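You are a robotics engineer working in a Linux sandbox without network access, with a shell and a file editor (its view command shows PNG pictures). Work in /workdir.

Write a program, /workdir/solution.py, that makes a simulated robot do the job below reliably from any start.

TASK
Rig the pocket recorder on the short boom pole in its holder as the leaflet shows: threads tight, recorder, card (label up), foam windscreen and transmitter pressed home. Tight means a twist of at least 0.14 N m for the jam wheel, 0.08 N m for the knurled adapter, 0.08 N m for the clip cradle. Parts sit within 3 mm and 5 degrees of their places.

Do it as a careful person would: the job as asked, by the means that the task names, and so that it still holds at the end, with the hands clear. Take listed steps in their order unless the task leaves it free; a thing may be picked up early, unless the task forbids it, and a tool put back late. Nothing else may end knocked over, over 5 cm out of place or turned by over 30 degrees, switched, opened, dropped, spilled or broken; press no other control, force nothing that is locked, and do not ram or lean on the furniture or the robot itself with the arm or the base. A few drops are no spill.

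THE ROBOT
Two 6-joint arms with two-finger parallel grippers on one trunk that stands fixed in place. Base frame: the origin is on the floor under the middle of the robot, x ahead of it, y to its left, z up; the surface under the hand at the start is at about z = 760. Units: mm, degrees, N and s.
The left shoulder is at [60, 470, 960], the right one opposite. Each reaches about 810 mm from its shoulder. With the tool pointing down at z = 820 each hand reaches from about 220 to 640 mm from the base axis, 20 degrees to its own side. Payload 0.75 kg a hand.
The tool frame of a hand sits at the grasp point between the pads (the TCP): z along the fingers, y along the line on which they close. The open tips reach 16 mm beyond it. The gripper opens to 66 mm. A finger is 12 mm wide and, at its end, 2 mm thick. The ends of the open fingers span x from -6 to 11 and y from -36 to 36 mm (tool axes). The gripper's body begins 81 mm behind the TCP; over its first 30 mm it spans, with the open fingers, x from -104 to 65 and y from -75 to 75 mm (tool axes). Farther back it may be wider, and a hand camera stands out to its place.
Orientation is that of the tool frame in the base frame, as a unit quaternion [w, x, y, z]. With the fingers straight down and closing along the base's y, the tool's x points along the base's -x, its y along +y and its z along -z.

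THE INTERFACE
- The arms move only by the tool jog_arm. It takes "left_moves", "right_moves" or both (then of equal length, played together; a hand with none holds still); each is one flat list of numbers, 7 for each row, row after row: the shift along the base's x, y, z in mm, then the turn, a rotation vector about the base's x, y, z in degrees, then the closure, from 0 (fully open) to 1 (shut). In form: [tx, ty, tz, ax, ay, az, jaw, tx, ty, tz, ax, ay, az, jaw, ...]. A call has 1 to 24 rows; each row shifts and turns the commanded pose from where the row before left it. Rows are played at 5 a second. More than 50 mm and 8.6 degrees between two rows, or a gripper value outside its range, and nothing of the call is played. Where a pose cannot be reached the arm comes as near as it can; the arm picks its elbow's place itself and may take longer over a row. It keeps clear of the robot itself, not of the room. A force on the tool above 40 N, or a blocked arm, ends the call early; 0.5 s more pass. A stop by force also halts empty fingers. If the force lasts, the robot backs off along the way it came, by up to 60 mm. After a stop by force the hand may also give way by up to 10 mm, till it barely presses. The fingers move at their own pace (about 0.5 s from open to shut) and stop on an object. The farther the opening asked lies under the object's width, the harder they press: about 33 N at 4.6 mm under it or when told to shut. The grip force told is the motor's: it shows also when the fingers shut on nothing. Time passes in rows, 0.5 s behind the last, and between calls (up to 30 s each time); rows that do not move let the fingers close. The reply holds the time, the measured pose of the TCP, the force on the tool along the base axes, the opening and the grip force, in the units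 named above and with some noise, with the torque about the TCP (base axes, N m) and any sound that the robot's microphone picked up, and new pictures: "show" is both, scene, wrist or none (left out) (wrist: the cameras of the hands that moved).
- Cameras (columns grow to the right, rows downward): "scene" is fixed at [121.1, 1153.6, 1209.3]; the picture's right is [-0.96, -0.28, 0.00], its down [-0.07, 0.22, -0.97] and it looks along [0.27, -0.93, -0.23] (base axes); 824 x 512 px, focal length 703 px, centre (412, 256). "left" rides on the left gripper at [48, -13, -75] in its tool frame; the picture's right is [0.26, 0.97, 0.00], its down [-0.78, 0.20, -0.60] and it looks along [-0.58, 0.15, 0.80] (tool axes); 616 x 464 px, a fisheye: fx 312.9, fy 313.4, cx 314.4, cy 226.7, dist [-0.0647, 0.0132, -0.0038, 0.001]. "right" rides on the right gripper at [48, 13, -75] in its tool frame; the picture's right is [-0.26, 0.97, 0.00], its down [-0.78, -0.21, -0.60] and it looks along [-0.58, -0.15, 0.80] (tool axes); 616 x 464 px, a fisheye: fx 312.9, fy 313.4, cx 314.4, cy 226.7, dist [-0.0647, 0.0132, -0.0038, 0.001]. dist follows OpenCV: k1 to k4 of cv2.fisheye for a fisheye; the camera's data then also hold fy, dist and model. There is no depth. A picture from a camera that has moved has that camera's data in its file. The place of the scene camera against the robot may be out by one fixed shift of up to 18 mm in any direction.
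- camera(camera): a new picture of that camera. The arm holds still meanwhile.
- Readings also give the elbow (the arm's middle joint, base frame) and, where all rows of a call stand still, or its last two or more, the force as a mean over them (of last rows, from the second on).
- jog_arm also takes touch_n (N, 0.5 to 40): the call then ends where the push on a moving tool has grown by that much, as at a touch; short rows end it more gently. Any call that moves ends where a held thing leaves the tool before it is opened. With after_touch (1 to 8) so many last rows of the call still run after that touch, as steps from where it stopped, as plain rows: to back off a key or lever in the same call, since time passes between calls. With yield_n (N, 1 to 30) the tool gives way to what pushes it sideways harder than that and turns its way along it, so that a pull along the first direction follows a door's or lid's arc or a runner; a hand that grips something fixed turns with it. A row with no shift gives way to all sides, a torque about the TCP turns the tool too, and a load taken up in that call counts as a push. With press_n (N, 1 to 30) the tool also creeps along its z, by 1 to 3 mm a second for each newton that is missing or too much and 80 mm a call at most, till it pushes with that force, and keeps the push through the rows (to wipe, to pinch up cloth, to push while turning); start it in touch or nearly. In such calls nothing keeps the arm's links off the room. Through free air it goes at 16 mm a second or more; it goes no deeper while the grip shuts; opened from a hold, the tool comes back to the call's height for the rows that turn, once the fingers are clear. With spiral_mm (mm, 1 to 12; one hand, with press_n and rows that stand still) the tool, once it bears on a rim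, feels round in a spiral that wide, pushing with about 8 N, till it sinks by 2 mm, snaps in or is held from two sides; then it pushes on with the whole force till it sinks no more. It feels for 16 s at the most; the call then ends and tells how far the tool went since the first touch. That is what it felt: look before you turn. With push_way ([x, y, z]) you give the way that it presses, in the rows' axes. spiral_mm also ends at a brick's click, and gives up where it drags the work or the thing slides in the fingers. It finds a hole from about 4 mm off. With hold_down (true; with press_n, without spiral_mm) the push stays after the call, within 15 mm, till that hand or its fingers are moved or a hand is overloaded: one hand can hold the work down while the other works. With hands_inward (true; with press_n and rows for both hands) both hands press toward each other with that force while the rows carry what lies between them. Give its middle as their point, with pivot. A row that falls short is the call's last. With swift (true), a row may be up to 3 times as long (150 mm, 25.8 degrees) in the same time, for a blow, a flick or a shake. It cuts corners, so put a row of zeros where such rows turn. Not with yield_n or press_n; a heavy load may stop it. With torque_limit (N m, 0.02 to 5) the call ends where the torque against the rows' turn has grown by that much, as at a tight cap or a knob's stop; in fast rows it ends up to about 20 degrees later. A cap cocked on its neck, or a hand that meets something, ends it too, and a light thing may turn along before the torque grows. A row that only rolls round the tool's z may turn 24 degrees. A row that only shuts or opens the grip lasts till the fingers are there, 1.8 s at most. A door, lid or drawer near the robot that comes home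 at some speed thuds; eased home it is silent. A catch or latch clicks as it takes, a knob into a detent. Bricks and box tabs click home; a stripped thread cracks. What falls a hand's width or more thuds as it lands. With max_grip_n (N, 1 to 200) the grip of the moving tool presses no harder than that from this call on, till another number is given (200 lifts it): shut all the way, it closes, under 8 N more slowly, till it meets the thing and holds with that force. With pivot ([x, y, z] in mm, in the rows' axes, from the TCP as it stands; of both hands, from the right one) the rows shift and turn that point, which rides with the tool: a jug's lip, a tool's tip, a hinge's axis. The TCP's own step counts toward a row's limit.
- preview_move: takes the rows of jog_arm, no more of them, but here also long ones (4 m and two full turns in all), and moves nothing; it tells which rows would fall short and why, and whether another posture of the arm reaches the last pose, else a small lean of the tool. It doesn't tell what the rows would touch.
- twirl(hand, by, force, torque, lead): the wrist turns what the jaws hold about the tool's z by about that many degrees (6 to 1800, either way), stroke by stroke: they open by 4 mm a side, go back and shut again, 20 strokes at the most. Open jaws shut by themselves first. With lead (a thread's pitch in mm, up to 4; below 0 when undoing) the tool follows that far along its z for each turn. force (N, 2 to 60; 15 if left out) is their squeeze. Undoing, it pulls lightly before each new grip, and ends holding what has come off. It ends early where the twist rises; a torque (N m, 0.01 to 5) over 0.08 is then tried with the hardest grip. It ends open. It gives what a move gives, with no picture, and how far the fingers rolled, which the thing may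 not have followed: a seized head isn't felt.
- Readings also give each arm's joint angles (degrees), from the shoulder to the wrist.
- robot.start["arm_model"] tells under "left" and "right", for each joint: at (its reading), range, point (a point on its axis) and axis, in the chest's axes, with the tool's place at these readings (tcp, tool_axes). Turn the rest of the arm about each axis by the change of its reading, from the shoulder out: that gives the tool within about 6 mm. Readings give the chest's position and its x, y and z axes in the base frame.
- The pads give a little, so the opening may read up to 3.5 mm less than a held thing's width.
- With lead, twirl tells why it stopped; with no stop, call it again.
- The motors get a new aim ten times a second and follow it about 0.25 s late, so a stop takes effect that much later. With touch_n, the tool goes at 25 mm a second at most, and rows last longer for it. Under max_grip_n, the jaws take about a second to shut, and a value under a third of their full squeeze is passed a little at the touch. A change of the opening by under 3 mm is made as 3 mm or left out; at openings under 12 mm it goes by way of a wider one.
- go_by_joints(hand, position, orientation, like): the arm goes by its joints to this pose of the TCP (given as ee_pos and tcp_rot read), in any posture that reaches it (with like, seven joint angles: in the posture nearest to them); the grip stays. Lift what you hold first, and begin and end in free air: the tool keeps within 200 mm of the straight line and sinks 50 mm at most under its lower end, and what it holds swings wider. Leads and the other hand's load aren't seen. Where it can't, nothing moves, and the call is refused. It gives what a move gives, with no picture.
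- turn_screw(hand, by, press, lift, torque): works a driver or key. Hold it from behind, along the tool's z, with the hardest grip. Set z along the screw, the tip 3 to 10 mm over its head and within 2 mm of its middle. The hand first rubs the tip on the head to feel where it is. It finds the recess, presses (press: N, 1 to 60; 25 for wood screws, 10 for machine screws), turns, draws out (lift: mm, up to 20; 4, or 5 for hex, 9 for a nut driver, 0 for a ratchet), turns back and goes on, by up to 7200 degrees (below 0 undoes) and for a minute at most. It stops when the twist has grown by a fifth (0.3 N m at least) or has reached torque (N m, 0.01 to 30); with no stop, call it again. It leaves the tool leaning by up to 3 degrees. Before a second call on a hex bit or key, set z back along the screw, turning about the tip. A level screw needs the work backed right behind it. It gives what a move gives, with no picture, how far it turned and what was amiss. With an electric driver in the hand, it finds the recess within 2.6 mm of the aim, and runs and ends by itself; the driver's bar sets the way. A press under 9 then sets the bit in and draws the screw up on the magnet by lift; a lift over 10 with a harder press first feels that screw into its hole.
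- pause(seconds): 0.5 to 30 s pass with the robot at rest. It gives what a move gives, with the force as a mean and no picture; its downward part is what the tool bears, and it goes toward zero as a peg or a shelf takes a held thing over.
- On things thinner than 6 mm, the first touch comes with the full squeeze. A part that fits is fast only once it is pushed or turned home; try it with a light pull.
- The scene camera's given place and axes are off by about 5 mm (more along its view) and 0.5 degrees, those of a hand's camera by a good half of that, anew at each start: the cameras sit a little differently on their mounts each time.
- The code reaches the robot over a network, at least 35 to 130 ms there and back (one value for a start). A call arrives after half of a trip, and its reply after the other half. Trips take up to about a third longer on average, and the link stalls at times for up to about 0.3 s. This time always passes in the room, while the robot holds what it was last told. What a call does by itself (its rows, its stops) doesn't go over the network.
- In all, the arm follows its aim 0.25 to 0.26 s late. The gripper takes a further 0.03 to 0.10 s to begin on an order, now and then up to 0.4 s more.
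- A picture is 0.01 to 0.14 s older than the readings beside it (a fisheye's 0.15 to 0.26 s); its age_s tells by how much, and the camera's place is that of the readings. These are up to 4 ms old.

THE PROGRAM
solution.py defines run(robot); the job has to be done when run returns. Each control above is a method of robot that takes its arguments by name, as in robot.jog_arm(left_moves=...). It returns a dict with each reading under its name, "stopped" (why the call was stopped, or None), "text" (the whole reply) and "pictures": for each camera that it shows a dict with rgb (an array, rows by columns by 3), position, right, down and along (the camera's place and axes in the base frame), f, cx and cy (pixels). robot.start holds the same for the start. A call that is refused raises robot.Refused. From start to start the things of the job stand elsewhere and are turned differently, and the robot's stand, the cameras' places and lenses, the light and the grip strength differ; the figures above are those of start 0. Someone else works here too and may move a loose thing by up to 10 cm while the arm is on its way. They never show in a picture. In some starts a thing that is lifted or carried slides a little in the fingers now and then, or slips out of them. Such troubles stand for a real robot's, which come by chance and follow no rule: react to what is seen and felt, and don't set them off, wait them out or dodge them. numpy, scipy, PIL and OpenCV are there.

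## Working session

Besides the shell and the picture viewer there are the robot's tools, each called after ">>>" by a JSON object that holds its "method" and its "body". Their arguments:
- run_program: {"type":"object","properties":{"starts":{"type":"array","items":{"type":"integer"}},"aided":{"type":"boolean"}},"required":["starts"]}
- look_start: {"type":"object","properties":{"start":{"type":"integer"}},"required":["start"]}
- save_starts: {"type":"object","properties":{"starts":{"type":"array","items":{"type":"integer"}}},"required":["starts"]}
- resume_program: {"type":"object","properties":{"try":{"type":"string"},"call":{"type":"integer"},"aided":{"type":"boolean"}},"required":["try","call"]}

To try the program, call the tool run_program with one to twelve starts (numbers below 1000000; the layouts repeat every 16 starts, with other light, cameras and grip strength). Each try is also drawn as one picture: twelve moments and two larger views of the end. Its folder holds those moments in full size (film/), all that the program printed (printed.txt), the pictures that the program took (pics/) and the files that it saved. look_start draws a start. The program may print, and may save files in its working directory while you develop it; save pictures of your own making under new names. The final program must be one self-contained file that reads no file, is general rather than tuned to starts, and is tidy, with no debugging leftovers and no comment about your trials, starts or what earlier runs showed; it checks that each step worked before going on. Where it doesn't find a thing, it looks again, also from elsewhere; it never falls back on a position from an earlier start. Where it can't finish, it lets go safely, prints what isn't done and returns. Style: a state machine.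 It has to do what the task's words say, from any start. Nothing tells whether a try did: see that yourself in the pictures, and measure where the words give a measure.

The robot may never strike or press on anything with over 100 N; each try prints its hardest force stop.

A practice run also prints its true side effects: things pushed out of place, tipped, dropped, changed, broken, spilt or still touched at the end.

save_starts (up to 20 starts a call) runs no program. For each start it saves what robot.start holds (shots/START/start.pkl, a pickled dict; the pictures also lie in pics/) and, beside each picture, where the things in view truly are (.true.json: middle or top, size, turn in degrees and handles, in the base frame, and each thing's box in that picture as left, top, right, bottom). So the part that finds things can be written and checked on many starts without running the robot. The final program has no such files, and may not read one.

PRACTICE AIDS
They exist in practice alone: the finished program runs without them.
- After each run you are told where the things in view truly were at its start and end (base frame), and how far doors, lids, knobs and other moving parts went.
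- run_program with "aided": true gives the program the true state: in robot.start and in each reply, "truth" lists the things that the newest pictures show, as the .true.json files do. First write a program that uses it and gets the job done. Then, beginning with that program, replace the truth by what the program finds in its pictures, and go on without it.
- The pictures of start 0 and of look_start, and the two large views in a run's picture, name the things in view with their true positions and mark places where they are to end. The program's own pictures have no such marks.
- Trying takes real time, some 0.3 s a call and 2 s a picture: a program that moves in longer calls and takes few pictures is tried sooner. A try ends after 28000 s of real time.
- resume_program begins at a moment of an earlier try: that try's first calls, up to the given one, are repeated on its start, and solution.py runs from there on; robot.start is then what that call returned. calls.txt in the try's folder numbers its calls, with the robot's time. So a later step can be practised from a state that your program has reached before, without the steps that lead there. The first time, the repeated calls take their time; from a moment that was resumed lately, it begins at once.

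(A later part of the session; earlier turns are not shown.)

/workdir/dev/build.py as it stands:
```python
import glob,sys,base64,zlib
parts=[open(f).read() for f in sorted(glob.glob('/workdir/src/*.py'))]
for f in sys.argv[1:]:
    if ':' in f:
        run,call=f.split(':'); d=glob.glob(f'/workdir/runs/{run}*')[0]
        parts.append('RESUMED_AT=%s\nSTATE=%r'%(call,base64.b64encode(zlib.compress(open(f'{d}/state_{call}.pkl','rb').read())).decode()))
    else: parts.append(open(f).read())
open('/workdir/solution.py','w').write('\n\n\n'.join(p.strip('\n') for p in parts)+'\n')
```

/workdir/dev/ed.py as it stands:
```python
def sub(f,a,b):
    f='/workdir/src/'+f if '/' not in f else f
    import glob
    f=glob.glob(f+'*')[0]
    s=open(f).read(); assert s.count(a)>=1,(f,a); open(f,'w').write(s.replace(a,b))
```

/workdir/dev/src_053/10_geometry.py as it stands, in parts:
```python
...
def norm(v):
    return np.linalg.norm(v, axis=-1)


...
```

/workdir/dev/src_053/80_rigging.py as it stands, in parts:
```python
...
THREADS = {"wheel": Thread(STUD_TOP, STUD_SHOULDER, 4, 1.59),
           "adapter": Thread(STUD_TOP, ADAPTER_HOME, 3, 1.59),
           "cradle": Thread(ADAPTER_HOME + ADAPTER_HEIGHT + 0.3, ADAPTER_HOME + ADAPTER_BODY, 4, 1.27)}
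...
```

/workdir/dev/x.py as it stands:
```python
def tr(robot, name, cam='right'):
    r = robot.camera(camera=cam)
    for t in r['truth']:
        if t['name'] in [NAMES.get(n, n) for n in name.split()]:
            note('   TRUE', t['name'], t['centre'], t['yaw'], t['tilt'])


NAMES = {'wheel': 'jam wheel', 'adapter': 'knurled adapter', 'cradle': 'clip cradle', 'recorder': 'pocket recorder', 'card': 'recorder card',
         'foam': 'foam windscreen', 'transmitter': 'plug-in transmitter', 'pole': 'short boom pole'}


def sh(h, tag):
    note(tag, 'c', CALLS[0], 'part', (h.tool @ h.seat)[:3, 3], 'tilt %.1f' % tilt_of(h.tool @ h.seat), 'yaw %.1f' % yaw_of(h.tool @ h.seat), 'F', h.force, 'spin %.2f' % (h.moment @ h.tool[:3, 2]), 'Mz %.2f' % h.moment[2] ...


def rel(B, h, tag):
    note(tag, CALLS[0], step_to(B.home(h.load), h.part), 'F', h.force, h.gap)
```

```bash
cd /workdir/dev; python -c "
from lib import *
for k,t in THREADS.items(): print(k,t.rim,t.entry,t.home)"; for d in ../runs/05[234]*; do echo "$(basename $d) $(awk '/CHECKPOINT.*start the/{s=$5; n[s]+=0} /^over/{n[s]++} END{print n["wheel"],n["adapter"],n["cradle"]}' $d/notes.txt) $(awk '/start the adapter/{f=1} /tighten the adapter/{f=0} f' $d/notes.txt | grep -e '^seated' | tail -1 | sed 's/.*part//; s/tilt.*//')"; done
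```

```text
wheel 101.2 92.06 85.7
adapter 101.2 99.67 94.9
cradle 118.8 116.78 111.7
052_start48 1 1 4  [75.8  0.4 99.7] 
052_start49 1 1 1  [75.4  0.4 99. ] 
052_start50 3 2 1  [ 75.2   0.5 100.3] 
052_start51 1 1 1  [ 76.4  -2.3 100.5] 
052_start52 2 1 1  [ 75.5  -0.2 100.1] 
052_start53 2 1 2  [75.5  1.3 99.8] 
052_start54 1 1 1  [ 75.   -0.3 100.8] 
052_start55 2 1 1  [76.   1.8 99.5] 
052_start56 1 2 2  [ 74.6   0.3 100.6] 
052_start57 1 1 1  [75.4  0.3 99.4] 
053_start49 1 1 1  [76.1  0.5 99.7] 
053_start50 2 1 3  [75.4  0.4 99.9] 
053_start52 1 1 1  [75.8  0.4 97.6] 
053_start58 1 1 1  [75.3  0.1 99.6] 
053_start59 1 1 1  [ 75.1   0.3 100. ] 
053_start60 1 1 1  [75.6  0.1 99.5] 
053_start61 1 19 1  [73.9  0.5 98.9] 
053_start62 1 1 1  [ 74.    0.2 100.3] 
053_start63 1 1 1  [75.6  0.1 99.5] 
053_start64 1 1 3  [76.5  0.3 99.3] 
053_start65 1 1 1  [ 76.5   0.8 100.1] 
053_start67 1 1 1  [73.1  1.9 98.6] 
054_start68 2 1 4  [ 76.    0.7 100.3] 
054_start69 1 1 1  [76.3  1.6 99.7] 
054_start70 1 1 1  [ 75.    0.2 100.2] 
054_start71 3 1 1  [75.6  0.7 99.9] 
054_start72 1 10 2  [ 72.1  -0.7 100.3] 
054_start73 1 1 2  [74.1  0.  99.2] 
054_start74 1 1 1  [75.8  0.4 99.6] 
054_start75 1 1 1  [ 75.2   0.1 100.2] 
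```

```bash
cd /workdir/dev; cat > e.py <<'EOF'
from ed import sub
sub('80','''thread.rim + 0.3 and norm(offset) < 4.0:''','''thread.rim + min(0.3 + 0.6 * attempt, 2.0) and norm(offset) < 4.0:''')
EOF
python e.py; python build.py rec.py x.py; rm -rf ../runs/0[0-3]*/pics ../runs/04*/pics
```

```text
(no output)
```

>>> {"method": "run_program", "body": {"starts": [72,76,77,78,79,80,81,82,83,84,85,86], "aided": true}}

```text
start 72: the program ran to its end; ended at 2054 s after 1314 calls; force stops 0; side effects: none; picture: runs/055_start72/film.png
truly, at the start (base frame, mm): jam wheel middle [312.0, 169.0, 776.0], turned -129.0 degrees; knurled adapter middle [401.0, 97.0, 780.0], turned -113.0 degrees; clip cradle middle [356.0, 303.0, 791.0], turned -153.0 degrees; pocket recorder middle [449.0, -101.0, 786.0], turned -105.0 degrees; recorder card middle [338.0, -180.0, 789.0], turned -90.0 degrees; foam windscreen middle [488.0, -200.0, 792.0], turned -90.0 degrees; plug-in transmitter middle [325.0, -60.0, 779.0], turned -90.0 degrees; work board middle [413.0, 100.0, 773.0], turned -90.0 degrees; short boom pole middle [488.0, 257.0, 821.0], turned 180.0 degrees; fur windscreen middle [652.0, 57.0, 812.0], turned 14.0 degrees; audio recorder middle [743.0, 30.0, 801.0], turned 14.0 degrees; card flap middle [756.0, 20.0, 836.0], turned to 0.9 degrees (shut 0.0, open 140.0)
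truly, at the end (base frame, mm): jam wheel middle [492.0, 98.0, 861.0], turned 114.0 degrees; knurled adapter middle [492.0, 98.0, 878.0], turned 176.0 degrees; clip cradle middle [492.0, 101.0, 902.0], turned 179.0 degrees; pocket recorder middle [492.0, 90.0, 918.0], turned 180.0 degrees; recorder card middle [473.0, 66.0, 919.0], turned 90.0 degrees; foam windscreen middle [492.0, 9.0, 918.0], turned 180.0 degrees; plug-in transmitter middle [492.0, 158.0, 922.0], turned 180.0 degrees; desk stand clutch middle [660.0, -660.0, 886.0], turned to 0.0 degrees (shut 0.0, open 120.0); desk stand column middle [660.0, -660.0, 868.0], slid to -0.0 (shut 0.0, open 65.0); rail clamp middle [620.0, -430.0, 798.0], slid to -0.0 (shut -35.0, open 135.0); short boom pole middle [491.0, 256.0, 821.0], turned -180.0 degrees; leaflet middle [690.0, 424.0, 893.0], turned -86.0 degrees; desk stand middle [660.0, -660.0, 816.0], turned -90.0 degrees
truly, parts that move: card flap turns from 0 (shut) to 140 (open) degrees: 0.9 at the start, 0.9 to 0.9 on the way, 0.9 at the end; desk stand clutch turns from 0 (shut) to 120 (open) degrees: 0 at the start, 0 to 0 on the way, 0 at the end; red wing screw turns from 0 (shut) to 120 (open) degrees: 0 at the start, 0 to 0 on the way, 0 at the end; rail clamp slides from -35 (shut) to 135 (open) mm: -0 at the start, -0 to -0 on the way, -0 at the end; cable tie strap turns from 0 (shut) to 80 (open) degrees: -0 at the start, -0 to -0 on the way, -0 at the end; lock wheel turns from 0 (shut) to 180 (open) degrees: 0 at the start, 0 to 0 on the way, 0 at the end; desk stand column slides from 0 (shut) to 65 (open) mm: -0 at the start, -0 to -0 on the way, -0 at the end; small lock collar turns from 0 (shut) to 120 (open) degrees: 0 at the start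, 0 to 0 on the way, 0 at the end
press the card home: the card is not home
set on the foam: the foam did not go into its place
set in the transmitter: the transmitter is no longer where it was
The recorder is rigged.

start 76: the program ran to its end; ended at 1543 s after 984 calls; force stops 0; side effects: none; picture: runs/055_start76/film.png
truly, at the start (base frame, mm): jam wheel middle [363.0, -15.0, 776.0], turned 65.0 degrees; knurled adapter middle [400.0, -200.0, 780.0], turned -104.0 degrees; clip cradle middle [359.0, 91.0, 791.0], turned 55.0 degrees; pocket recorder middle [332.0, -249.0, 786.0], turned -8.0 degrees; recorder card middle [338.0, -480.0, 789.0], turned -90.0 degrees; foam windscreen middle [488.0, -500.0, 792.0], turned -90.0 degrees; plug-in transmitter middle [325.0, -360.0, 779.0], turned -90.0 degrees; short boom pole middle [488.0, -43.0, 821.0], turned 180.0 degrees; work board middle [413.0, -200.0, 773.0], turned -90.0 degrees; fur windscreen middle [625.0, -252.0, 812.0], turned 11.0 degrees; level rocker middle [699.0, -285.0, 837.0], turned to -0.0 degrees (shut 0.0, open 8.0); card flap middle [727.0, -295.0, 836.0], turned to 0.9 degrees (shut 0.0, open 140.0); leaflet middle [681.0, 112.0, 893.0], turned -89.0 degrees; record key middle [722.0, -308.0, 821.0], slid to -0.0 (shut 0.0, open 1.0); audio recorder middle [714.0, -284.0, 801.0], turned 12.0 degrees
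truly, at the end (base frame, mm): jam wheel middle [487.0, -200.0, 861.0], turned 174.0 degrees; knurled adapter middle [487.0, -200.0, 878.0], turned 120.0 degrees; clip cradle middle [487.0, -198.0, 902.0], turned 180.0 degrees; pocket recorder middle [487.0, -209.0, 918.0], turned 180.0 degrees; recorder card middle [468.0, -232.0, 919.0], turned 90.0 degrees; foam windscreen middle [486.0, -289.0, 918.0], turned 180.0 degrees; plug-in transmitter middle [487.0, -141.0, 922.0], turned 180.0 degrees; rail clamp middle [620.0, -730.0, 798.0], slid to -0.0 (shut -35.0, open 135.0); clapperboard middle [661.0, 498.0, 770.0], turned -82.0 degrees
truly, parts that move: level rocker turns from 0 (shut) to 8 (open) degrees: -0 at the start, -0 to -0 on the way, -0 at the end; card flap turns from 0 (shut) to 140 (open) degrees: 0.9 at the start, 0.9 to 0.9 on the way, 0.9 at the end; record key slides from 0 (shut) to 1 (open) mm: -0 at the start, -0 to -0 on the way, -0 at the end; clapper stick turns from 0 (shut) to 45 (open) degrees: 0 at the start, 0 to 0 on the way, 0 at the end; rail clamp slides from -35 (shut) to 135 (open) mm: -0 at the start, -0 to -0 on the way, -0 at the end; big lock collar turns from 0 (shut) to 120 (open) degrees: 0 at the start, 0 to 0 on the way, 0 at the end; small lock collar turns from 0 (shut) to 120 (open) degrees: 0 at the start, 0 to 0 on the way, 0 at the end; cable tie strap turns from 0 (shut) to 80 (open) degrees: -0 at the start, -0 to -0 on the way, -0 at the end
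start the cradle: the cradle has slid in the fingers
The recorder is rigged.

start 77: the program ran to its end; ended at 1704 s after 1074 calls; force stops 0; side effects: none; picture: runs/055_start77/film.png
truly, at the start (base frame, mm): jam wheel middle [305.0, 82.0, 776.0], turned 114.0 degrees; knurled adapter middle [329.0, -155.0, 780.0], turned 38.0 degrees; clip cradle middle [299.0, 224.0, 791.0], turned 101.0 degrees; pocket recorder middle [384.0, -534.0, 786.0], turned -73.0 degrees; recorder card middle [288.0, -430.0, 789.0], turned -90.0 degrees; foam windscreen middle [438.0, -450.0, 792.0], turned -90.0 degrees; plug-in transmitter middle [275.0, -310.0, 779.0], turned -90.0 degrees; short boom pole middle [438.0, 7.0, 821.0], turned 180.0 degrees; work board middle [363.0, -150.0, 773.0], turned -90.0 degrees; fur windscreen middle [592.0, -241.0, 812.0], turned 12.0 degrees; leaflet middle [641.0, 124.0, 893.0], turned -88.0 degrees; level rocker middle [666.0, -272.0, 837.0], turned to -0.0 degrees (shut 0.0, open 8.0); card flap middle [694.0, -282.0, 836.0], turned to 0.9 degrees (shut 0.0, open 140.0); record key middle [689.0, -294.0, 821.0], slid to -0.0 (shut 0.0, open 1.0); audio recorder middle [681.0, -271.0, 801.0], turned 12.0 degrees; play key middle [688.0, -295.0, 801.0], slid to -0.0 (shut 0.0, open 1.0)
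truly, at the end (base frame, mm): jam wheel middle [439.0, -150.0, 861.0], turned -159.0 degrees; knurled adapter middle [439.0, -150.0, 878.0], turned 76.0 degrees; clip cradle middle [439.0, -147.0, 902.0], turned 180.0 degrees; pocket recorder middle [439.0, -158.0, 918.0], turned 180.0 degrees; recorder card middle [420.0, -182.0, 919.0], turned 90.0 degrees; foam windscreen middle [439.0, -239.0, 918.0], turned 180.0 degrees; plug-in transmitter middle [439.0, -90.0, 922.0], turned 180.0 degrees; rail clamp middle [570.0, -680.0, 798.0], slid to -0.0 (shut -35.0, open 135.0); clapperboard middle [615.0, 510.0, 770.0], turned -81.0 degrees
truly, parts that move: level rocker turns from 0 (shut) to 8 (open) degrees: -0 at the start, -0 to -0 on the way, -0 at the end; card flap turns from 0 (shut) to 140 (open) degrees: 0.9 at the start, 0.9 to 0.9 on the way, 0.9 at the end; record key slides from 0 (shut) to 1 (open) mm: -0 at the start, -0 to -0 on the way, -0 at the end; play key slides from 0 (shut) to 1 (open) mm: -0 at the start, -0 to -0 on the way, -0 at the end; rail clamp slides from -35 (shut) to 135 (open) mm: -0 at the start, -0 to -0 on the way, -0 at the end; red wing screw turns from 0 (shut) to 120 (open) degrees: 0 at the start, 0 to 0 on the way, 0 at the end; big lock collar turns from 0 (shut) to 120 (open) degrees: 0 at the start, 0 to 0 on the way, 0 at the end; small lock collar turns from 0 (shut) to 120 (open) degrees: 0 at the start, 0 to 0 on the way, 0 at the end
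start the wheel: the wheel is no longer where it was
start the adapter: the adapter slipped out of the fingers
The recorder is rigged.

start 78: the program ran to its end; ended at 1565 s after 1055 calls; force stops 0; side effects: none; picture: runs/055_start78/film.png
truly, at the start (base frame, mm): jam wheel middle [326.0, 4.0, 776.0], turned -43.0 degrees; knurled adapter middle [478.0, -138.0, 780.0], turned 137.0 degrees; clip cradle middle [352.0, 209.0, 791.0], turned 108.0 degrees; pocket recorder middle [358.0, -99.0, 786.0], turned -139.0 degrees; recorder card middle [338.0, -330.0, 789.0], turned -90.0 degrees; foam windscreen middle [488.0, -350.0, 792.0], turned -90.0 degrees; plug-in transmitter middle [325.0, -210.0, 779.0], turned -90.0 degrees; short boom pole middle [488.0, 107.0, 821.0], turned 180.0 degrees; work board middle [413.0, -50.0, 773.0], turned -90.0 degrees; leaflet middle [691.0, 239.0, 893.0], turned -87.0 degrees; fur windscreen middle [644.0, -126.0, 812.0], turned 13.0 degrees
truly, at the end (base frame, mm): jam wheel middle [490.0, -50.0, 861.0], turned 34.0 degrees; knurled adapter middle [490.0, -50.0, 878.0], turned 72.0 degrees; clip cradle middle [490.0, -47.0, 902.0], turned 179.0 degrees; pocket recorder middle [489.0, -58.0, 918.0], turned 179.0 degrees; recorder card middle [470.0, -81.0, 919.0], turned 89.0 degrees; foam windscreen middle [488.0, -139.0, 918.0], turned 179.0 degrees; plug-in transmitter middle [491.0, 10.0, 922.0], turned 179.0 degrees; rail clamp middle [620.0, -580.0, 798.0], slid to -0.0 (shut -35.0, open 135.0); desk stand clutch middle [660.0, -810.0, 886.0], turned to 0.0 degrees (shut 0.0, open 120.0); desk stand column middle [660.0, -810.0, 868.0], slid to -0.0 (shut 0.0, open 65.0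); clapperboard middle [662.0, 625.0, 770.0], turned -80.0 degrees
truly, parts that move: rail clamp slides from -35 (shut) to 135 (open) mm: -0 at the start, -0 to -0 on the way, -0 at the end; red wing screw turns from 0 (shut) to 120 (open) degrees: 0 at the start, 0 to 0 on the way, 0 at the end; desk stand clutch turns from 0 (shut) to 120 (open) degrees: 0 at the start, 0 to 0 on the way, 0 at the end; desk stand column slides from 0 (shut) to 65 (open) mm: -0 at the start, -0 to -0 on the way, -0 at the end; clapper stick turns from 0 (shut) to 45 (open) degrees: 0 at the start, 0 to 0 on the way, 0 at the end; lock wheel turns from 0 (shut) to 180 (open) degrees: 0 at the start, 0 to 0 on the way, 0 at the end; cable tie strap turns from 0 (shut) to 80 (open) degrees: -0 at the start, -0 to -0 on the way, -0 at the end; card flap turns from 0 (shut) to 140 (open) degrees: 0.9 at the start, 0.9 to 0.9 on the way, 0.9 at the end
The recorder is rigged.

start 79: the program ran to its end; ended at 1493 s after 1006 calls; force stops 0; side effects: none; picture: runs/055_start79/film.png
truly, at the start (base frame, mm): jam wheel middle [330.0, -239.0, 776.0], turned -105.0 degrees; knurled adapter middle [251.0, -115.0, 780.0], turned 70.0 degrees; clip cradle middle [292.0, 65.0, 790.0], turned -109.0 degrees; pocket recorder middle [406.0, -345.0, 786.0], turned -38.0 degrees; recorder card middle [288.0, -480.0, 789.0], turned -90.0 degrees; foam windscreen middle [438.0, -500.0, 792.0], turned -90.0 degrees; plug-in transmitter middle [275.0, -360.0, 779.0], turned -90.0 degrees; clapperboard middle [604.0, 510.0, 770.0], turned -82.0 degrees; work board middle [363.0, -200.0, 773.0], turned -90.0 degrees; fur windscreen middle [564.0, -240.0, 812.0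], turned 11.0 degrees; clapper stick middle [712.0, 526.0, 769.0], turned to 0.0 degrees (shut 0.0, open 45.0); record key middle [661.0, -295.0, 821.0], slid to -0.0 (shut 0.0, open 1.0); card flap middle [666.0, -283.0, 836.0], turned to 0.9 degrees (shut 0.0, open 140.0); audio recorder middle [653.0, -272.0, 801.0], turned 11.0 degrees; play key middle [660.0, -296.0, 801.0], slid to -0.0 (shut 0.0, open 1.0)
truly, at the end (base frame, mm): jam wheel middle [439.0, -200.0, 861.0], turned -17.0 degrees; knurled adapter middle [439.0, -200.0, 878.0], turned 105.0 degrees; clip cradle middle [439.0, -197.0, 902.0], turned 179.0 degrees; pocket recorder middle [439.0, -208.0, 918.0], turned 180.0 degrees; recorder card middle [420.0, -232.0, 919.0], turned 90.0 degrees; foam windscreen middle [438.0, -289.0, 918.0], turned 180.0 degrees; plug-in transmitter middle [439.0, -140.0, 922.0], turned 179.0 degrees; rail clamp middle [570.0, -730.0, 798.0], slid to -0.0 (shut -35.0, open 135.0); clapperboard middle [604.0, 510.0, 770.0], turned -82.0 degrees; work board middle [363.0, -200.0, 773.0], turned -90.0 degrees
truly, parts that move: clapper stick turns from 0 (shut) to 45 (open) degrees: 0 at the start, 0 to 0 on the way, 0 at the end; record key slides from 0 (shut) to 1 (open) mm: -0 at the start, -0 to -0 on the way, -0 at the end; card flap turns from 0 (shut) to 140 (open) degrees: 0.9 at the start, 0.9 to 0.9 on the way, 0.9 at the end; play key slides from 0 (shut) to 1 (open) mm: -0 at the start, -0 to -0 on the way, -0 at the end; red wing screw turns from 0 (shut) to 120 (open) degrees: 0 at the start, 0 to 0 on the way, 0 at the end; big lock collar turns from 0 (shut) to 120 (open) degrees: 0 at the start, 0 to 0 on the way, 0 at the end; small lock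 collar turns from 0 (shut) to 120 (open) degrees: 0 at the start, 0 to 0 on the way, 0 at the end; cable tie strap turns from 0 (shut) to 80 (open) degrees: -0 at the start, -0 to -0 on the way, -0 at the end
The recorder is rigged.

start 80: the program ran to its end; ended at 1737 s after 1137 calls; force stops 0; side effects: none; picture: runs/055_start80/film.png
truly, at the start (base frame, mm): jam wheel middle [437.0, -171.0, 776.0], turned -14.0 degrees; knurled adapter middle [365.0, 81.0, 780.0], turned -100.0 degrees; clip cradle middle [408.0, 174.0, 790.0], turned -81.0 degrees; pocket recorder middle [422.0, -29.0, 786.0], turned -19.0 degrees; recorder card middle [388.0, -380.0, 789.0], turned -90.0 degrees; foam windscreen middle [538.0, -400.0, 792.0], turned -90.0 degrees; plug-in transmitter middle [375.0, -260.0, 779.0], turned -90.0 degrees; short boom pole middle [538.0, 58.0, 821.0], turned -180.0 degrees; work board middle [463.0, -100.0, 773.0], turned -90.0 degrees; fur windscreen middle [670.0, -180.0, 812.0], turned 12.0 degrees; level rocker middle [745.0, -213.0, 837.0], turned to -0.0 degrees (shut 0.0, open 8.0); leaflet middle [723.0, 184.0, 893.0], turned -88.0 degrees; card flap middle [772.0, -223.0, 836.0], turned to 0.9 degrees (shut 0.0, open 140.0); audio recorder middle [759.0, -212.0, 801.0], turned 12.0 degrees
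truly, at the end (base frame, mm): jam wheel middle [541.0, -100.0, 861.0], turned -27.0 degrees; knurled adapter middle [541.0, -100.0, 878.0], turned -119.0 degrees; clip cradle middle [541.0, -98.0, 902.0], turned -180.0 degrees; pocket recorder middle [541.0, -109.0, 918.0], turned -180.0 degrees; recorder card middle [522.0, -132.0, 919.0], turned 90.0 degrees; foam windscreen middle [541.0, -189.0, 918.0], turned -180.0 degrees; plug-in transmitter middle [541.0, -40.0, 922.0], turned -180.0 degrees; rail clamp middle [670.0, -630.0, 798.0], slid to -0.0 (shut -35.0, open 135.0); red wing screw middle [670.0, -687.0, 796.0], turned to 0.0 degrees (shut 0.0, open 120.0)
truly, parts that move: level rocker turns from 0 (shut) to 8 (open) degrees: -0 at the start, -0 to -0 on the way, -0 at the end; card flap turns from 0 (shut) to 140 (open) degrees: 0.9 at the start, 0.9 to 0.9 on the way, 0.9 at the end; rail clamp slides from -35 (shut) to 135 (open) mm: -0 at the start, -0 to -0 on the way, -0 at the end; red wing screw turns from 0 (shut) to 120 (open) degrees: 0 at the start, 0 to 0 on the way, 0 at the end; clapper stick turns from 0 (shut) to 45 (open) degrees: 0 at the start, 0 to 0 on the way, 0 at the end; big lock collar turns from 0 (shut) to 120 (open) degrees: 0 at the start, 0 to 0 on the way, 0 at the end; small lock collar turns from 0 (shut) to 120 (open) degrees: 0 at the start, 0 to 0 on the way, 0 at the end; cable tie strap turns from 0 (shut) to 80 (open) degrees: -0 at the start, -0 to -0 on the way, -0 at the end
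press the card home: the card is not home
The recorder is rigged.

start 81: the program ran to its end; ended at 1445 s after 977 calls; force stops 0; side effects: none; picture: runs/055_start81/film.png
truly, at the start (base frame, mm): jam wheel middle [395.0, -178.0, 776.0], turned 3.0 degrees; knurled adapter middle [371.0, 249.0, 780.0], turned 47.0 degrees; clip cradle middle [382.0, 147.0, 791.0], turned 16.0 degrees; pocket recorder middle [455.0, -500.0, 786.0], turned 75.0 degrees; recorder card middle [338.0, -380.0, 789.0], turned -90.0 degrees; foam windscreen middle [488.0, -400.0, 792.0], turned -90.0 degrees; plug-in transmitter middle [325.0, -260.0, 779.0], turned -90.0 degrees; short boom pole middle [488.0, 57.0, 821.0], turned 180.0 degrees; work board middle [413.0, -100.0, 773.0], turned -90.0 degrees; fur windscreen middle [633.0, -142.0, 812.0], turned 12.0 degrees; rail clamp middle [620.0, -630.0, 798.0], slid to -0.0 (shut -35.0, open 135.0); leaflet middle [687.0, 222.0, 893.0], turned -88.0 degrees; card flap middle [735.0, -185.0, 836.0], turned to 0.9 degrees (shut 0.0, open 140.0); audio recorder middle [722.0, -174.0, 801.0], turned 12.0 degrees
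truly, at the end (base frame, mm): jam wheel middle [490.0, -99.0, 861.0], turned -13.0 degrees; knurled adapter middle [490.0, -99.0, 878.0], turned -175.0 degrees; clip cradle middle [490.0, -97.0, 902.0], turned 180.0 degrees; pocket recorder middle [490.0, -108.0, 918.0], turned -180.0 degrees; recorder card middle [472.0, -131.0, 919.0], turned 90.0 degrees; foam windscreen middle [491.0, -188.0, 918.0], turned -180.0 degrees; plug-in transmitter middle [490.0, -40.0, 922.0], turned -180.0 degrees; rail clamp middle [620.0, -630.0, 798.0], slid to -0.0 (shut -35.0, open 135.0); clapperboard middle [666.0, 608.0, 770.0], turned -81.0 degrees
truly, parts that move: rail clamp slides from -35 (shut) to 135 (open) mm: -0 at the start, -0 to -0 on the way, -0 at the end; card flap turns from 0 (shut) to 140 (open) degrees: 0.9 at the start, 0.9 to 0.9 on the way, 0.9 at the end; cable tie strap turns from 0 (shut) to 80 (open) degrees: -0 at the start, -0 to -0 on the way, -0 at the end; lock wheel turns from 0 (shut) to 180 (open) degrees: 0 at the start, 0 to 0 on the way, 0 at the end; small lock collar turns from 0 (shut) to 120 (open) degrees: 0 at the start, 0 to 0 on the way, 0 at the end; red wing screw turns from 0 (shut) to 120 (open) degrees: 0 at the start, 0 to 0 on the way, 0 at the end; desk stand clutch turns from 0 (shut) to 120 (open) degrees: 0 at the start, 0 to 0 on the way, 0 at the end; desk stand column slides from 0 (shut) to 65 (open) mm: -0 at the start, -0 to -0 on the way, -0 at the end
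The recorder is rigged.

start 82: the program ran to its end; ended at 2212 s after 1345 calls; force stops 0; side effects: none; picture: runs/055_start82/film.png
truly, at the start (base frame, mm): jam wheel middle [328.0, 138.0, 776.0], turned -132.0 degrees; knurled adapter middle [340.0, -85.0, 780.0], turned -173.0 degrees; clip cradle middle [346.0, 280.0, 790.0], turned -90.0 degrees; pocket recorder middle [471.0, -148.0, 786.0], turned 24.0 degrees; recorder card middle [338.0, -280.0, 789.0], turned -90.0 degrees; foam windscreen middle [488.0, -300.0, 792.0], turned -90.0 degrees; plug-in transmitter middle [325.0, -160.0, 779.0], turned -90.0 degrees; work board middle [413.0, 0.0, 773.0], turned -90.0 degrees; short boom pole middle [488.0, 157.0, 821.0], turned 180.0 degrees; fur windscreen middle [633.0, -55.0, 812.0], turned 13.0 degrees; leaflet middle [680.0, 311.0, 893.0], turned -87.0 degrees; level rocker middle [708.0, -86.0, 837.0], turned to -0.0 degrees (shut 0.0, open 8.0); audio recorder middle [723.0, -85.0, 801.0], turned 13.0 degrees; card flap middle [736.0, -96.0, 836.0], turned to 0.9 degrees (shut 0.0, open 140.0); record key middle [731.0, -108.0, 821.0], slid to -0.0 (shut 0.0, open 1.0); play key middle [730.0, -108.0, 801.0], slid to -0.0 (shut 0.0, open 1.0)
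truly, at the end (base frame, mm): jam wheel middle [489.0, 0.0, 861.0], turned -147.0 degrees; knurled adapter middle [489.0, 0.0, 878.0], turned 13.0 degrees; clip cradle middle [489.0, 2.0, 902.0], turned 179.0 degrees; pocket recorder middle [489.0, -9.0, 918.0], turned 179.0 degrees; recorder card middle [469.0, -32.0, 919.0], turned 89.0 degrees; foam windscreen middle [487.0, -89.0, 918.0], turned 179.0 degrees; plug-in transmitter middle [490.0, 59.0, 922.0], turned 179.0 degrees; rail clamp middle [620.0, -530.0, 798.0], slid to -0.0 (shut -35.0, open 135.0); desk stand clutch middle [660.0, -760.0, 886.0], turned to 0.0 degrees (shut 0.0, open 120.0); desk stand column middle [660.0, -760.0, 868.0], slid to -0.0 (shut 0.0, open 65.0)
truly, parts that move: level rocker turns from 0 (shut) to 8 (open) degrees: -0 at the start, -0 to -0 on the way, -0 at the end; card flap turns from 0 (shut) to 140 (open) degrees: 0.9 at the start, 0.9 to 0.9 on the way, 0.9 at the end; record key slides from 0 (shut) to 1 (open) mm: -0 at the start, -0 to -0 on the way, -0 at the end; play key slides from 0 (shut) to 1 (open) mm: -0 at the start, -0 to -0 on the way, -0 at the end; rail clamp slides from -35 (shut) to 135 (open) mm: -0 at the start, -0 to -0 on the way, -0 at the end; desk stand clutch turns from 0 (shut) to 120 (open) degrees: 0 at the start, 0 to 0 on the way, 0 at the end; clapper stick turns from 0 (shut) to 45 (open) degrees: 0 at the start, 0 to 0 on the way, 0 at the end; cable tie strap turns from 0 (shut) to 80 (open) degrees: -0 at the start, -0 to -0 on the way, -0 at the end
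The recorder is rigged.

start 83: the program ran to its end; ended at 1618 s after 993 calls; force stops 0; side effects: none; picture: runs/055_start83/film.png
truly, at the start (base frame, mm): jam wheel middle [368.0, -124.0, 776.0], turned 106.0 degrees; knurled adapter middle [397.0, -190.0, 780.0], turned 5.0 degrees; clip cradle middle [360.0, 206.0, 791.0], turned -140.0 degrees; pocket recorder middle [391.0, -541.0, 786.0], turned 76.0 degrees; recorder card middle [338.0, -430.0, 789.0], turned -90.0 degrees; foam windscreen middle [488.0, -450.0, 792.0], turned -90.0 degrees; plug-in transmitter middle [325.0, -310.0, 779.0], turned -90.0 degrees; short boom pole middle [488.0, 7.0, 821.0], turned 180.0 degrees; work board middle [413.0, -150.0, 773.0], turned -90.0 degrees; leaflet middle [698.0, 169.0, 893.0], turned -86.0 degrees; fur windscreen middle [657.0, -197.0, 812.0], turned 14.0 degrees
truly, at the end (base frame, mm): jam wheel middle [489.0, -150.0, 861.0], turned 110.0 degrees; knurled adapter middle [489.0, -150.0, 878.0], turned -74.0 degrees; clip cradle middle [489.0, -148.0, 902.0], turned -180.0 degrees; pocket recorder middle [490.0, -159.0, 918.0], turned -180.0 degrees; recorder card middle [471.0, -182.0, 919.0], turned 90.0 degrees; foam windscreen middle [490.0, -239.0, 918.0], turned -180.0 degrees; plug-in transmitter middle [489.0, -91.0, 922.0], turned -179.0 degrees; rail clamp middle [620.0, -680.0, 798.0], slid to -0.0 (shut -35.0, open 135.0)
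truly, parts that move: rail clamp slides from -35 (shut) to 135 (open) mm: -0 at the start, -0 to -0 on the way, -0 at the end; cable tie strap turns from 0 (shut) to 80 (open) degrees: -0 at the start, -0 to -0 on the way, -0 at the end; lock wheel turns from 0 (shut) to 180 (open) degrees: 0 at the start, 0 to 0 on the way, 0 at the end; small lock collar turns from 0 (shut) to 120 (open) degrees: 0 at the start, 0 to 0 on the way, 0 at the end; desk stand clutch turns from 0 (shut) to 120 (open) degrees: 0 at the start, 0 to 0 on the way, 0 at the end; red wing screw turns from 0 (shut) to 120 (open) degrees: 0 at the start, 0 to 0 on the way, 0 at the end; record key slides from 0 (shut) to 1 (open) mm: -0 at the start, -0 to -0 on the way, -0 at the end; play key slides from 0 (shut) to 1 (open) mm: -0 at the start, -0 to -0 on the way, -0 at the end
The recorder is rigged.

start 84: the program ran to its end; ended at 1385 s after 932 calls; force stops 0; side effects: none; picture: runs/055_start84/film.png
truly, at the start (base frame, mm): jam wheel middle [335.0, 183.0, 776.0], turned -141.0 degrees; knurled adapter middle [260.0, 136.0, 780.0], turned 18.0 degrees; clip cradle middle [276.0, 324.0, 791.0], turned -11.0 degrees; pocket recorder middle [414.0, -220.0, 786.0], turned 142.0 degrees; recorder card middle [288.0, -330.0, 789.0], turned -90.0 degrees; foam windscreen middle [438.0, -350.0, 792.0], turned -90.0 degrees; plug-in transmitter middle [275.0, -210.0, 779.0], turned -90.0 degrees; short boom pole middle [438.0, 108.0, 821.0], turned -180.0 degrees; work board middle [363.0, -50.0, 773.0], turned -90.0 degrees; fur windscreen middle [570.0, -73.0, 812.0], turned 12.0 degrees; leaflet middle [624.0, 291.0, 893.0], turned -88.0 degrees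; card flap middle [672.0, -116.0, 836.0], turned to 0.9 degrees (shut 0.0, open 140.0); audio recorder middle [659.0, -105.0, 801.0], turned 12.0 degrees; lock wheel middle [676.0, -54.0, 800.0], turned to 0.0 degrees (shut 0.0, open 180.0); recorder cradle middle [683.0, -100.0, 800.0], turned 12.0 degrees
truly, at the end (base frame, mm): jam wheel middle [439.0, -50.0, 861.0], turned 101.0 degrees; knurled adapter middle [439.0, -50.0, 878.0], turned -179.0 degrees; clip cradle middle [439.0, -47.0, 902.0], turned 180.0 degrees; pocket recorder middle [439.0, -58.0, 918.0], turned 180.0 degrees; foam windscreen middle [438.0, -138.0, 918.0], turned 180.0 degrees; plug-in transmitter middle [439.0, 10.0, 922.0], turned 180.0 degrees; rail clamp middle [570.0, -580.0, 798.0], slid to -0.0 (shut -35.0, open 135.0); desk stand clutch middle [610.0, -810.0, 886.0], turned to 0.0 degrees (shut 0.0, open 120.0); desk stand column middle [610.0, -810.0, 868.0], slid to -0.0 (shut 0.0, open 65.0); clapperboard middle [603.0, 677.0, 770.0], turned -81.0 degrees; leaflet middle [624.0, 291.0, 893.0], turned -88.0 degrees
truly, parts that move: card flap turns from 0 (shut) to 140 (open) degrees: 0.9 at the start, 0.9 to 0.9 on the way, 0.9 at the end; lock wheel turns from 0 (shut) to 180 (open) degrees: 0 at the start, 0 to 0 on the way, 0 at the end; rail clamp slides from -35 (shut) to 135 (open) mm: -0 at the start, -0 to -0 on the way, -0 at the end; clapper stick turns from 0 (shut) to 45 (open) degrees: 0 at the start, 0 to 0 on the way, 0 at the end; big lock collar turns from 0 (shut) to 120 (open) degrees: 0 at the start, 0 to 0 on the way, 0 at the end; small lock collar turns from 0 (shut) to 120 (open) degrees: 0 at the start, 0 to 0 on the way, 0 at the end; cable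 tie strap turns from 0 (shut) to 80 (open) degrees: -0 at the start, -0 to -0 on the way, -0 at the end; level rocker turns from 0 (shut) to 8 (open) degrees: -0 at the start, -0 to -0 on the way, -0 at the end
The recorder is rigged.

start 85: the program ran to its end; ended at 1886 s after 1184 calls; force stops 0; side effects: none; picture: runs/055_start85/film.png
truly, at the start (base frame, mm): jam wheel middle [310.0, 80.0, 776.0], turned -45.0 degrees; knurled adapter middle [401.0, 350.0, 780.0], turned 24.0 degrees; clip cradle middle [346.0, 280.0, 790.0], turned -90.0 degrees; pocket recorder middle [344.0, -36.0, 786.0], turned -72.0 degrees; recorder card middle [338.0, -280.0, 789.0], turned -90.0 degrees; foam windscreen middle [488.0, -300.0, 792.0], turned -90.0 degrees; plug-in transmitter middle [325.0, -160.0, 779.0], turned -90.0 degrees; short boom pole middle [488.0, 157.0, 821.0], turned 180.0 degrees; work board middle [413.0, 0.0, 773.0], turned -90.0 degrees; fur windscreen middle [615.0, -88.0, 812.0], turned 10.0 degrees; leaflet middle [680.0, 275.0, 893.0], turned -90.0 degrees; card flap middle [715.0, -133.0, 836.0], turned to 0.9 degrees (shut 0.0, open 140.0); audio recorder middle [703.0, -122.0, 801.0], turned 10.0 degrees; lock wheel middle [721.0, -71.0, 800.0], turned to 0.0 degrees (shut 0.0, open 180.0); recorder cradle middle [727.0, -117.0, 800.0], turned 10.0 degrees
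truly, at the end (base frame, mm): jam wheel middle [489.0, 0.0, 861.0], turned -79.0 degrees; knurled adapter middle [489.0, 0.0, 878.0], turned -4.0 degrees; clip cradle middle [490.0, 3.0, 902.0], turned 166.0 degrees; pocket recorder middle [487.0, -8.0, 918.0], turned 166.0 degrees; recorder card middle [463.0, -26.0, 919.0], turned 76.0 degrees; foam windscreen middle [467.0, -86.0, 918.0], turned 166.0 degrees; plug-in transmitter middle [504.0, 58.0, 922.0], turned 166.0 degrees; rail clamp middle [620.0, -530.0, 798.0], slid to -0.0 (shut -35.0, open 135.0); desk stand clutch middle [660.0, -760.0, 886.0], turned to 0.0 degrees (shut 0.0, open 120.0); desk stand column middle [660.0, -760.0, 868.0], slid to -0.0 (shut 0.0, open 65.0)
truly, parts that move: card flap turns from 0 (shut) to 140 (open) degrees: 0.9 at the start, 0.9 to 0.9 on the way, 0.9 at the end; lock wheel turns from 0 (shut) to 180 (open) degrees: 0 at the start, 0 to 0 on the way, 0 at the end; rail clamp slides from -35 (shut) to 135 (open) mm: -0 at the start, -0 to -0 on the way, -0 at the end; desk stand clutch turns from 0 (shut) to 120 (open) degrees: 0 at the start, 0 to 0 on the way, 0 at the end; desk stand column slides from 0 (shut) to 65 (open) mm: -0 at the start, -0 to -0 on the way, -0 at the end; clapper stick turns from 0 (shut) to 45 (open) degrees: 0 at the start, 0 to 0 on the way, 0 at the end; cable tie strap turns from 0 (shut) to 80 (open) degrees: -0 at the start, -0 to -0 on the way, -0 at the end; level rocker turns from 0 (shut) to 8 (open) degrees: -0 at the start, -0 to -0 on the way, -0 at the end
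set in the recorder: the recorder has slid in the fingers
The recorder is rigged.

start 86: the program ran to its end; ended at 1596 s after 1013 calls; force stops 0; side effects: none; picture: runs/055_start86/film.png
truly, at the start (base frame, mm): jam wheel middle [323.0, -220.0, 776.0], turned -96.0 degrees; knurled adapter middle [352.0, 64.0, 780.0], turned 8.0 degrees; clip cradle middle [359.0, 142.0, 790.0], turned -86.0 degrees; pocket recorder middle [469.0, -306.0, 786.0], turned 23.0 degrees; recorder card middle [338.0, -430.0, 789.0], turned -90.0 degrees; foam windscreen middle [488.0, -450.0, 792.0], turned -90.0 degrees; plug-in transmitter middle [325.0, -310.0, 779.0], turned -90.0 degrees; short boom pole middle [488.0, 7.0, 821.0], turned 180.0 degrees; work board middle [413.0, -150.0, 773.0], turned -90.0 degrees; fur windscreen middle [625.0, -177.0, 812.0], turned 11.0 degrees; leaflet middle [684.0, 187.0, 893.0], turned -89.0 degrees; rail clamp middle [620.0, -680.0, 798.0], slid to -0.0 (shut -35.0, open 135.0)
truly, at the end (base frame, mm): jam wheel middle [489.0, -150.0, 861.0], turned 143.0 degrees; knurled adapter middle [489.0, -150.0, 878.0], turned 177.0 degrees; clip cradle middle [489.0, -147.0, 902.0], turned -180.0 degrees; pocket recorder middle [489.0, -158.0, 918.0], turned -180.0 degrees; recorder card middle [470.0, -182.0, 919.0], turned 90.0 degrees; foam windscreen middle [489.0, -239.0, 918.0], turned -180.0 degrees; plug-in transmitter middle [489.0, -90.0, 922.0], turned 180.0 degrees; rail clamp middle [620.0, -680.0, 798.0], slid to -0.0 (shut -35.0, open 135.0); clapperboard middle [668.0, 573.0, 770.0], turned -82.0 degrees
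truly, parts that move: rail clamp slides from -35 (shut) to 135 (open) mm: -0 at the start, -0 to -0 on the way, -0 at the end; cable tie strap turns from 0 (shut) to 80 (open) degrees: -0 at the start, -0 to -0 on the way, -0 at the end; small lock collar turns from 0 (shut) to 120 (open) degrees: 0 at the start, 0 to 0 on the way, 0 at the end; lock wheel turns from 0 (shut) to 180 (open) degrees: 0 at the start, 0 to 0 on the way, 0 at the end; level rocker turns from 0 (shut) to 8 (open) degrees: -0 at the start, -0 to -0 on the way, -0 at the end; red wing screw turns from 0 (shut) to 120 (open) degrees: 0 at the start, 0 to 0 on the way, 0 at the end; desk stand clutch turns from 0 (shut) to 120 (open) degrees: 0 at the start, 0 to 0 on the way, 0 at the end; record key slides from 0 (shut) to 1 (open) mm: -0 at the start, -0 to -0 on the way, -0 at the end
set in the transmitter: the transmitter is no longer where it was
The recorder is rigged.
```

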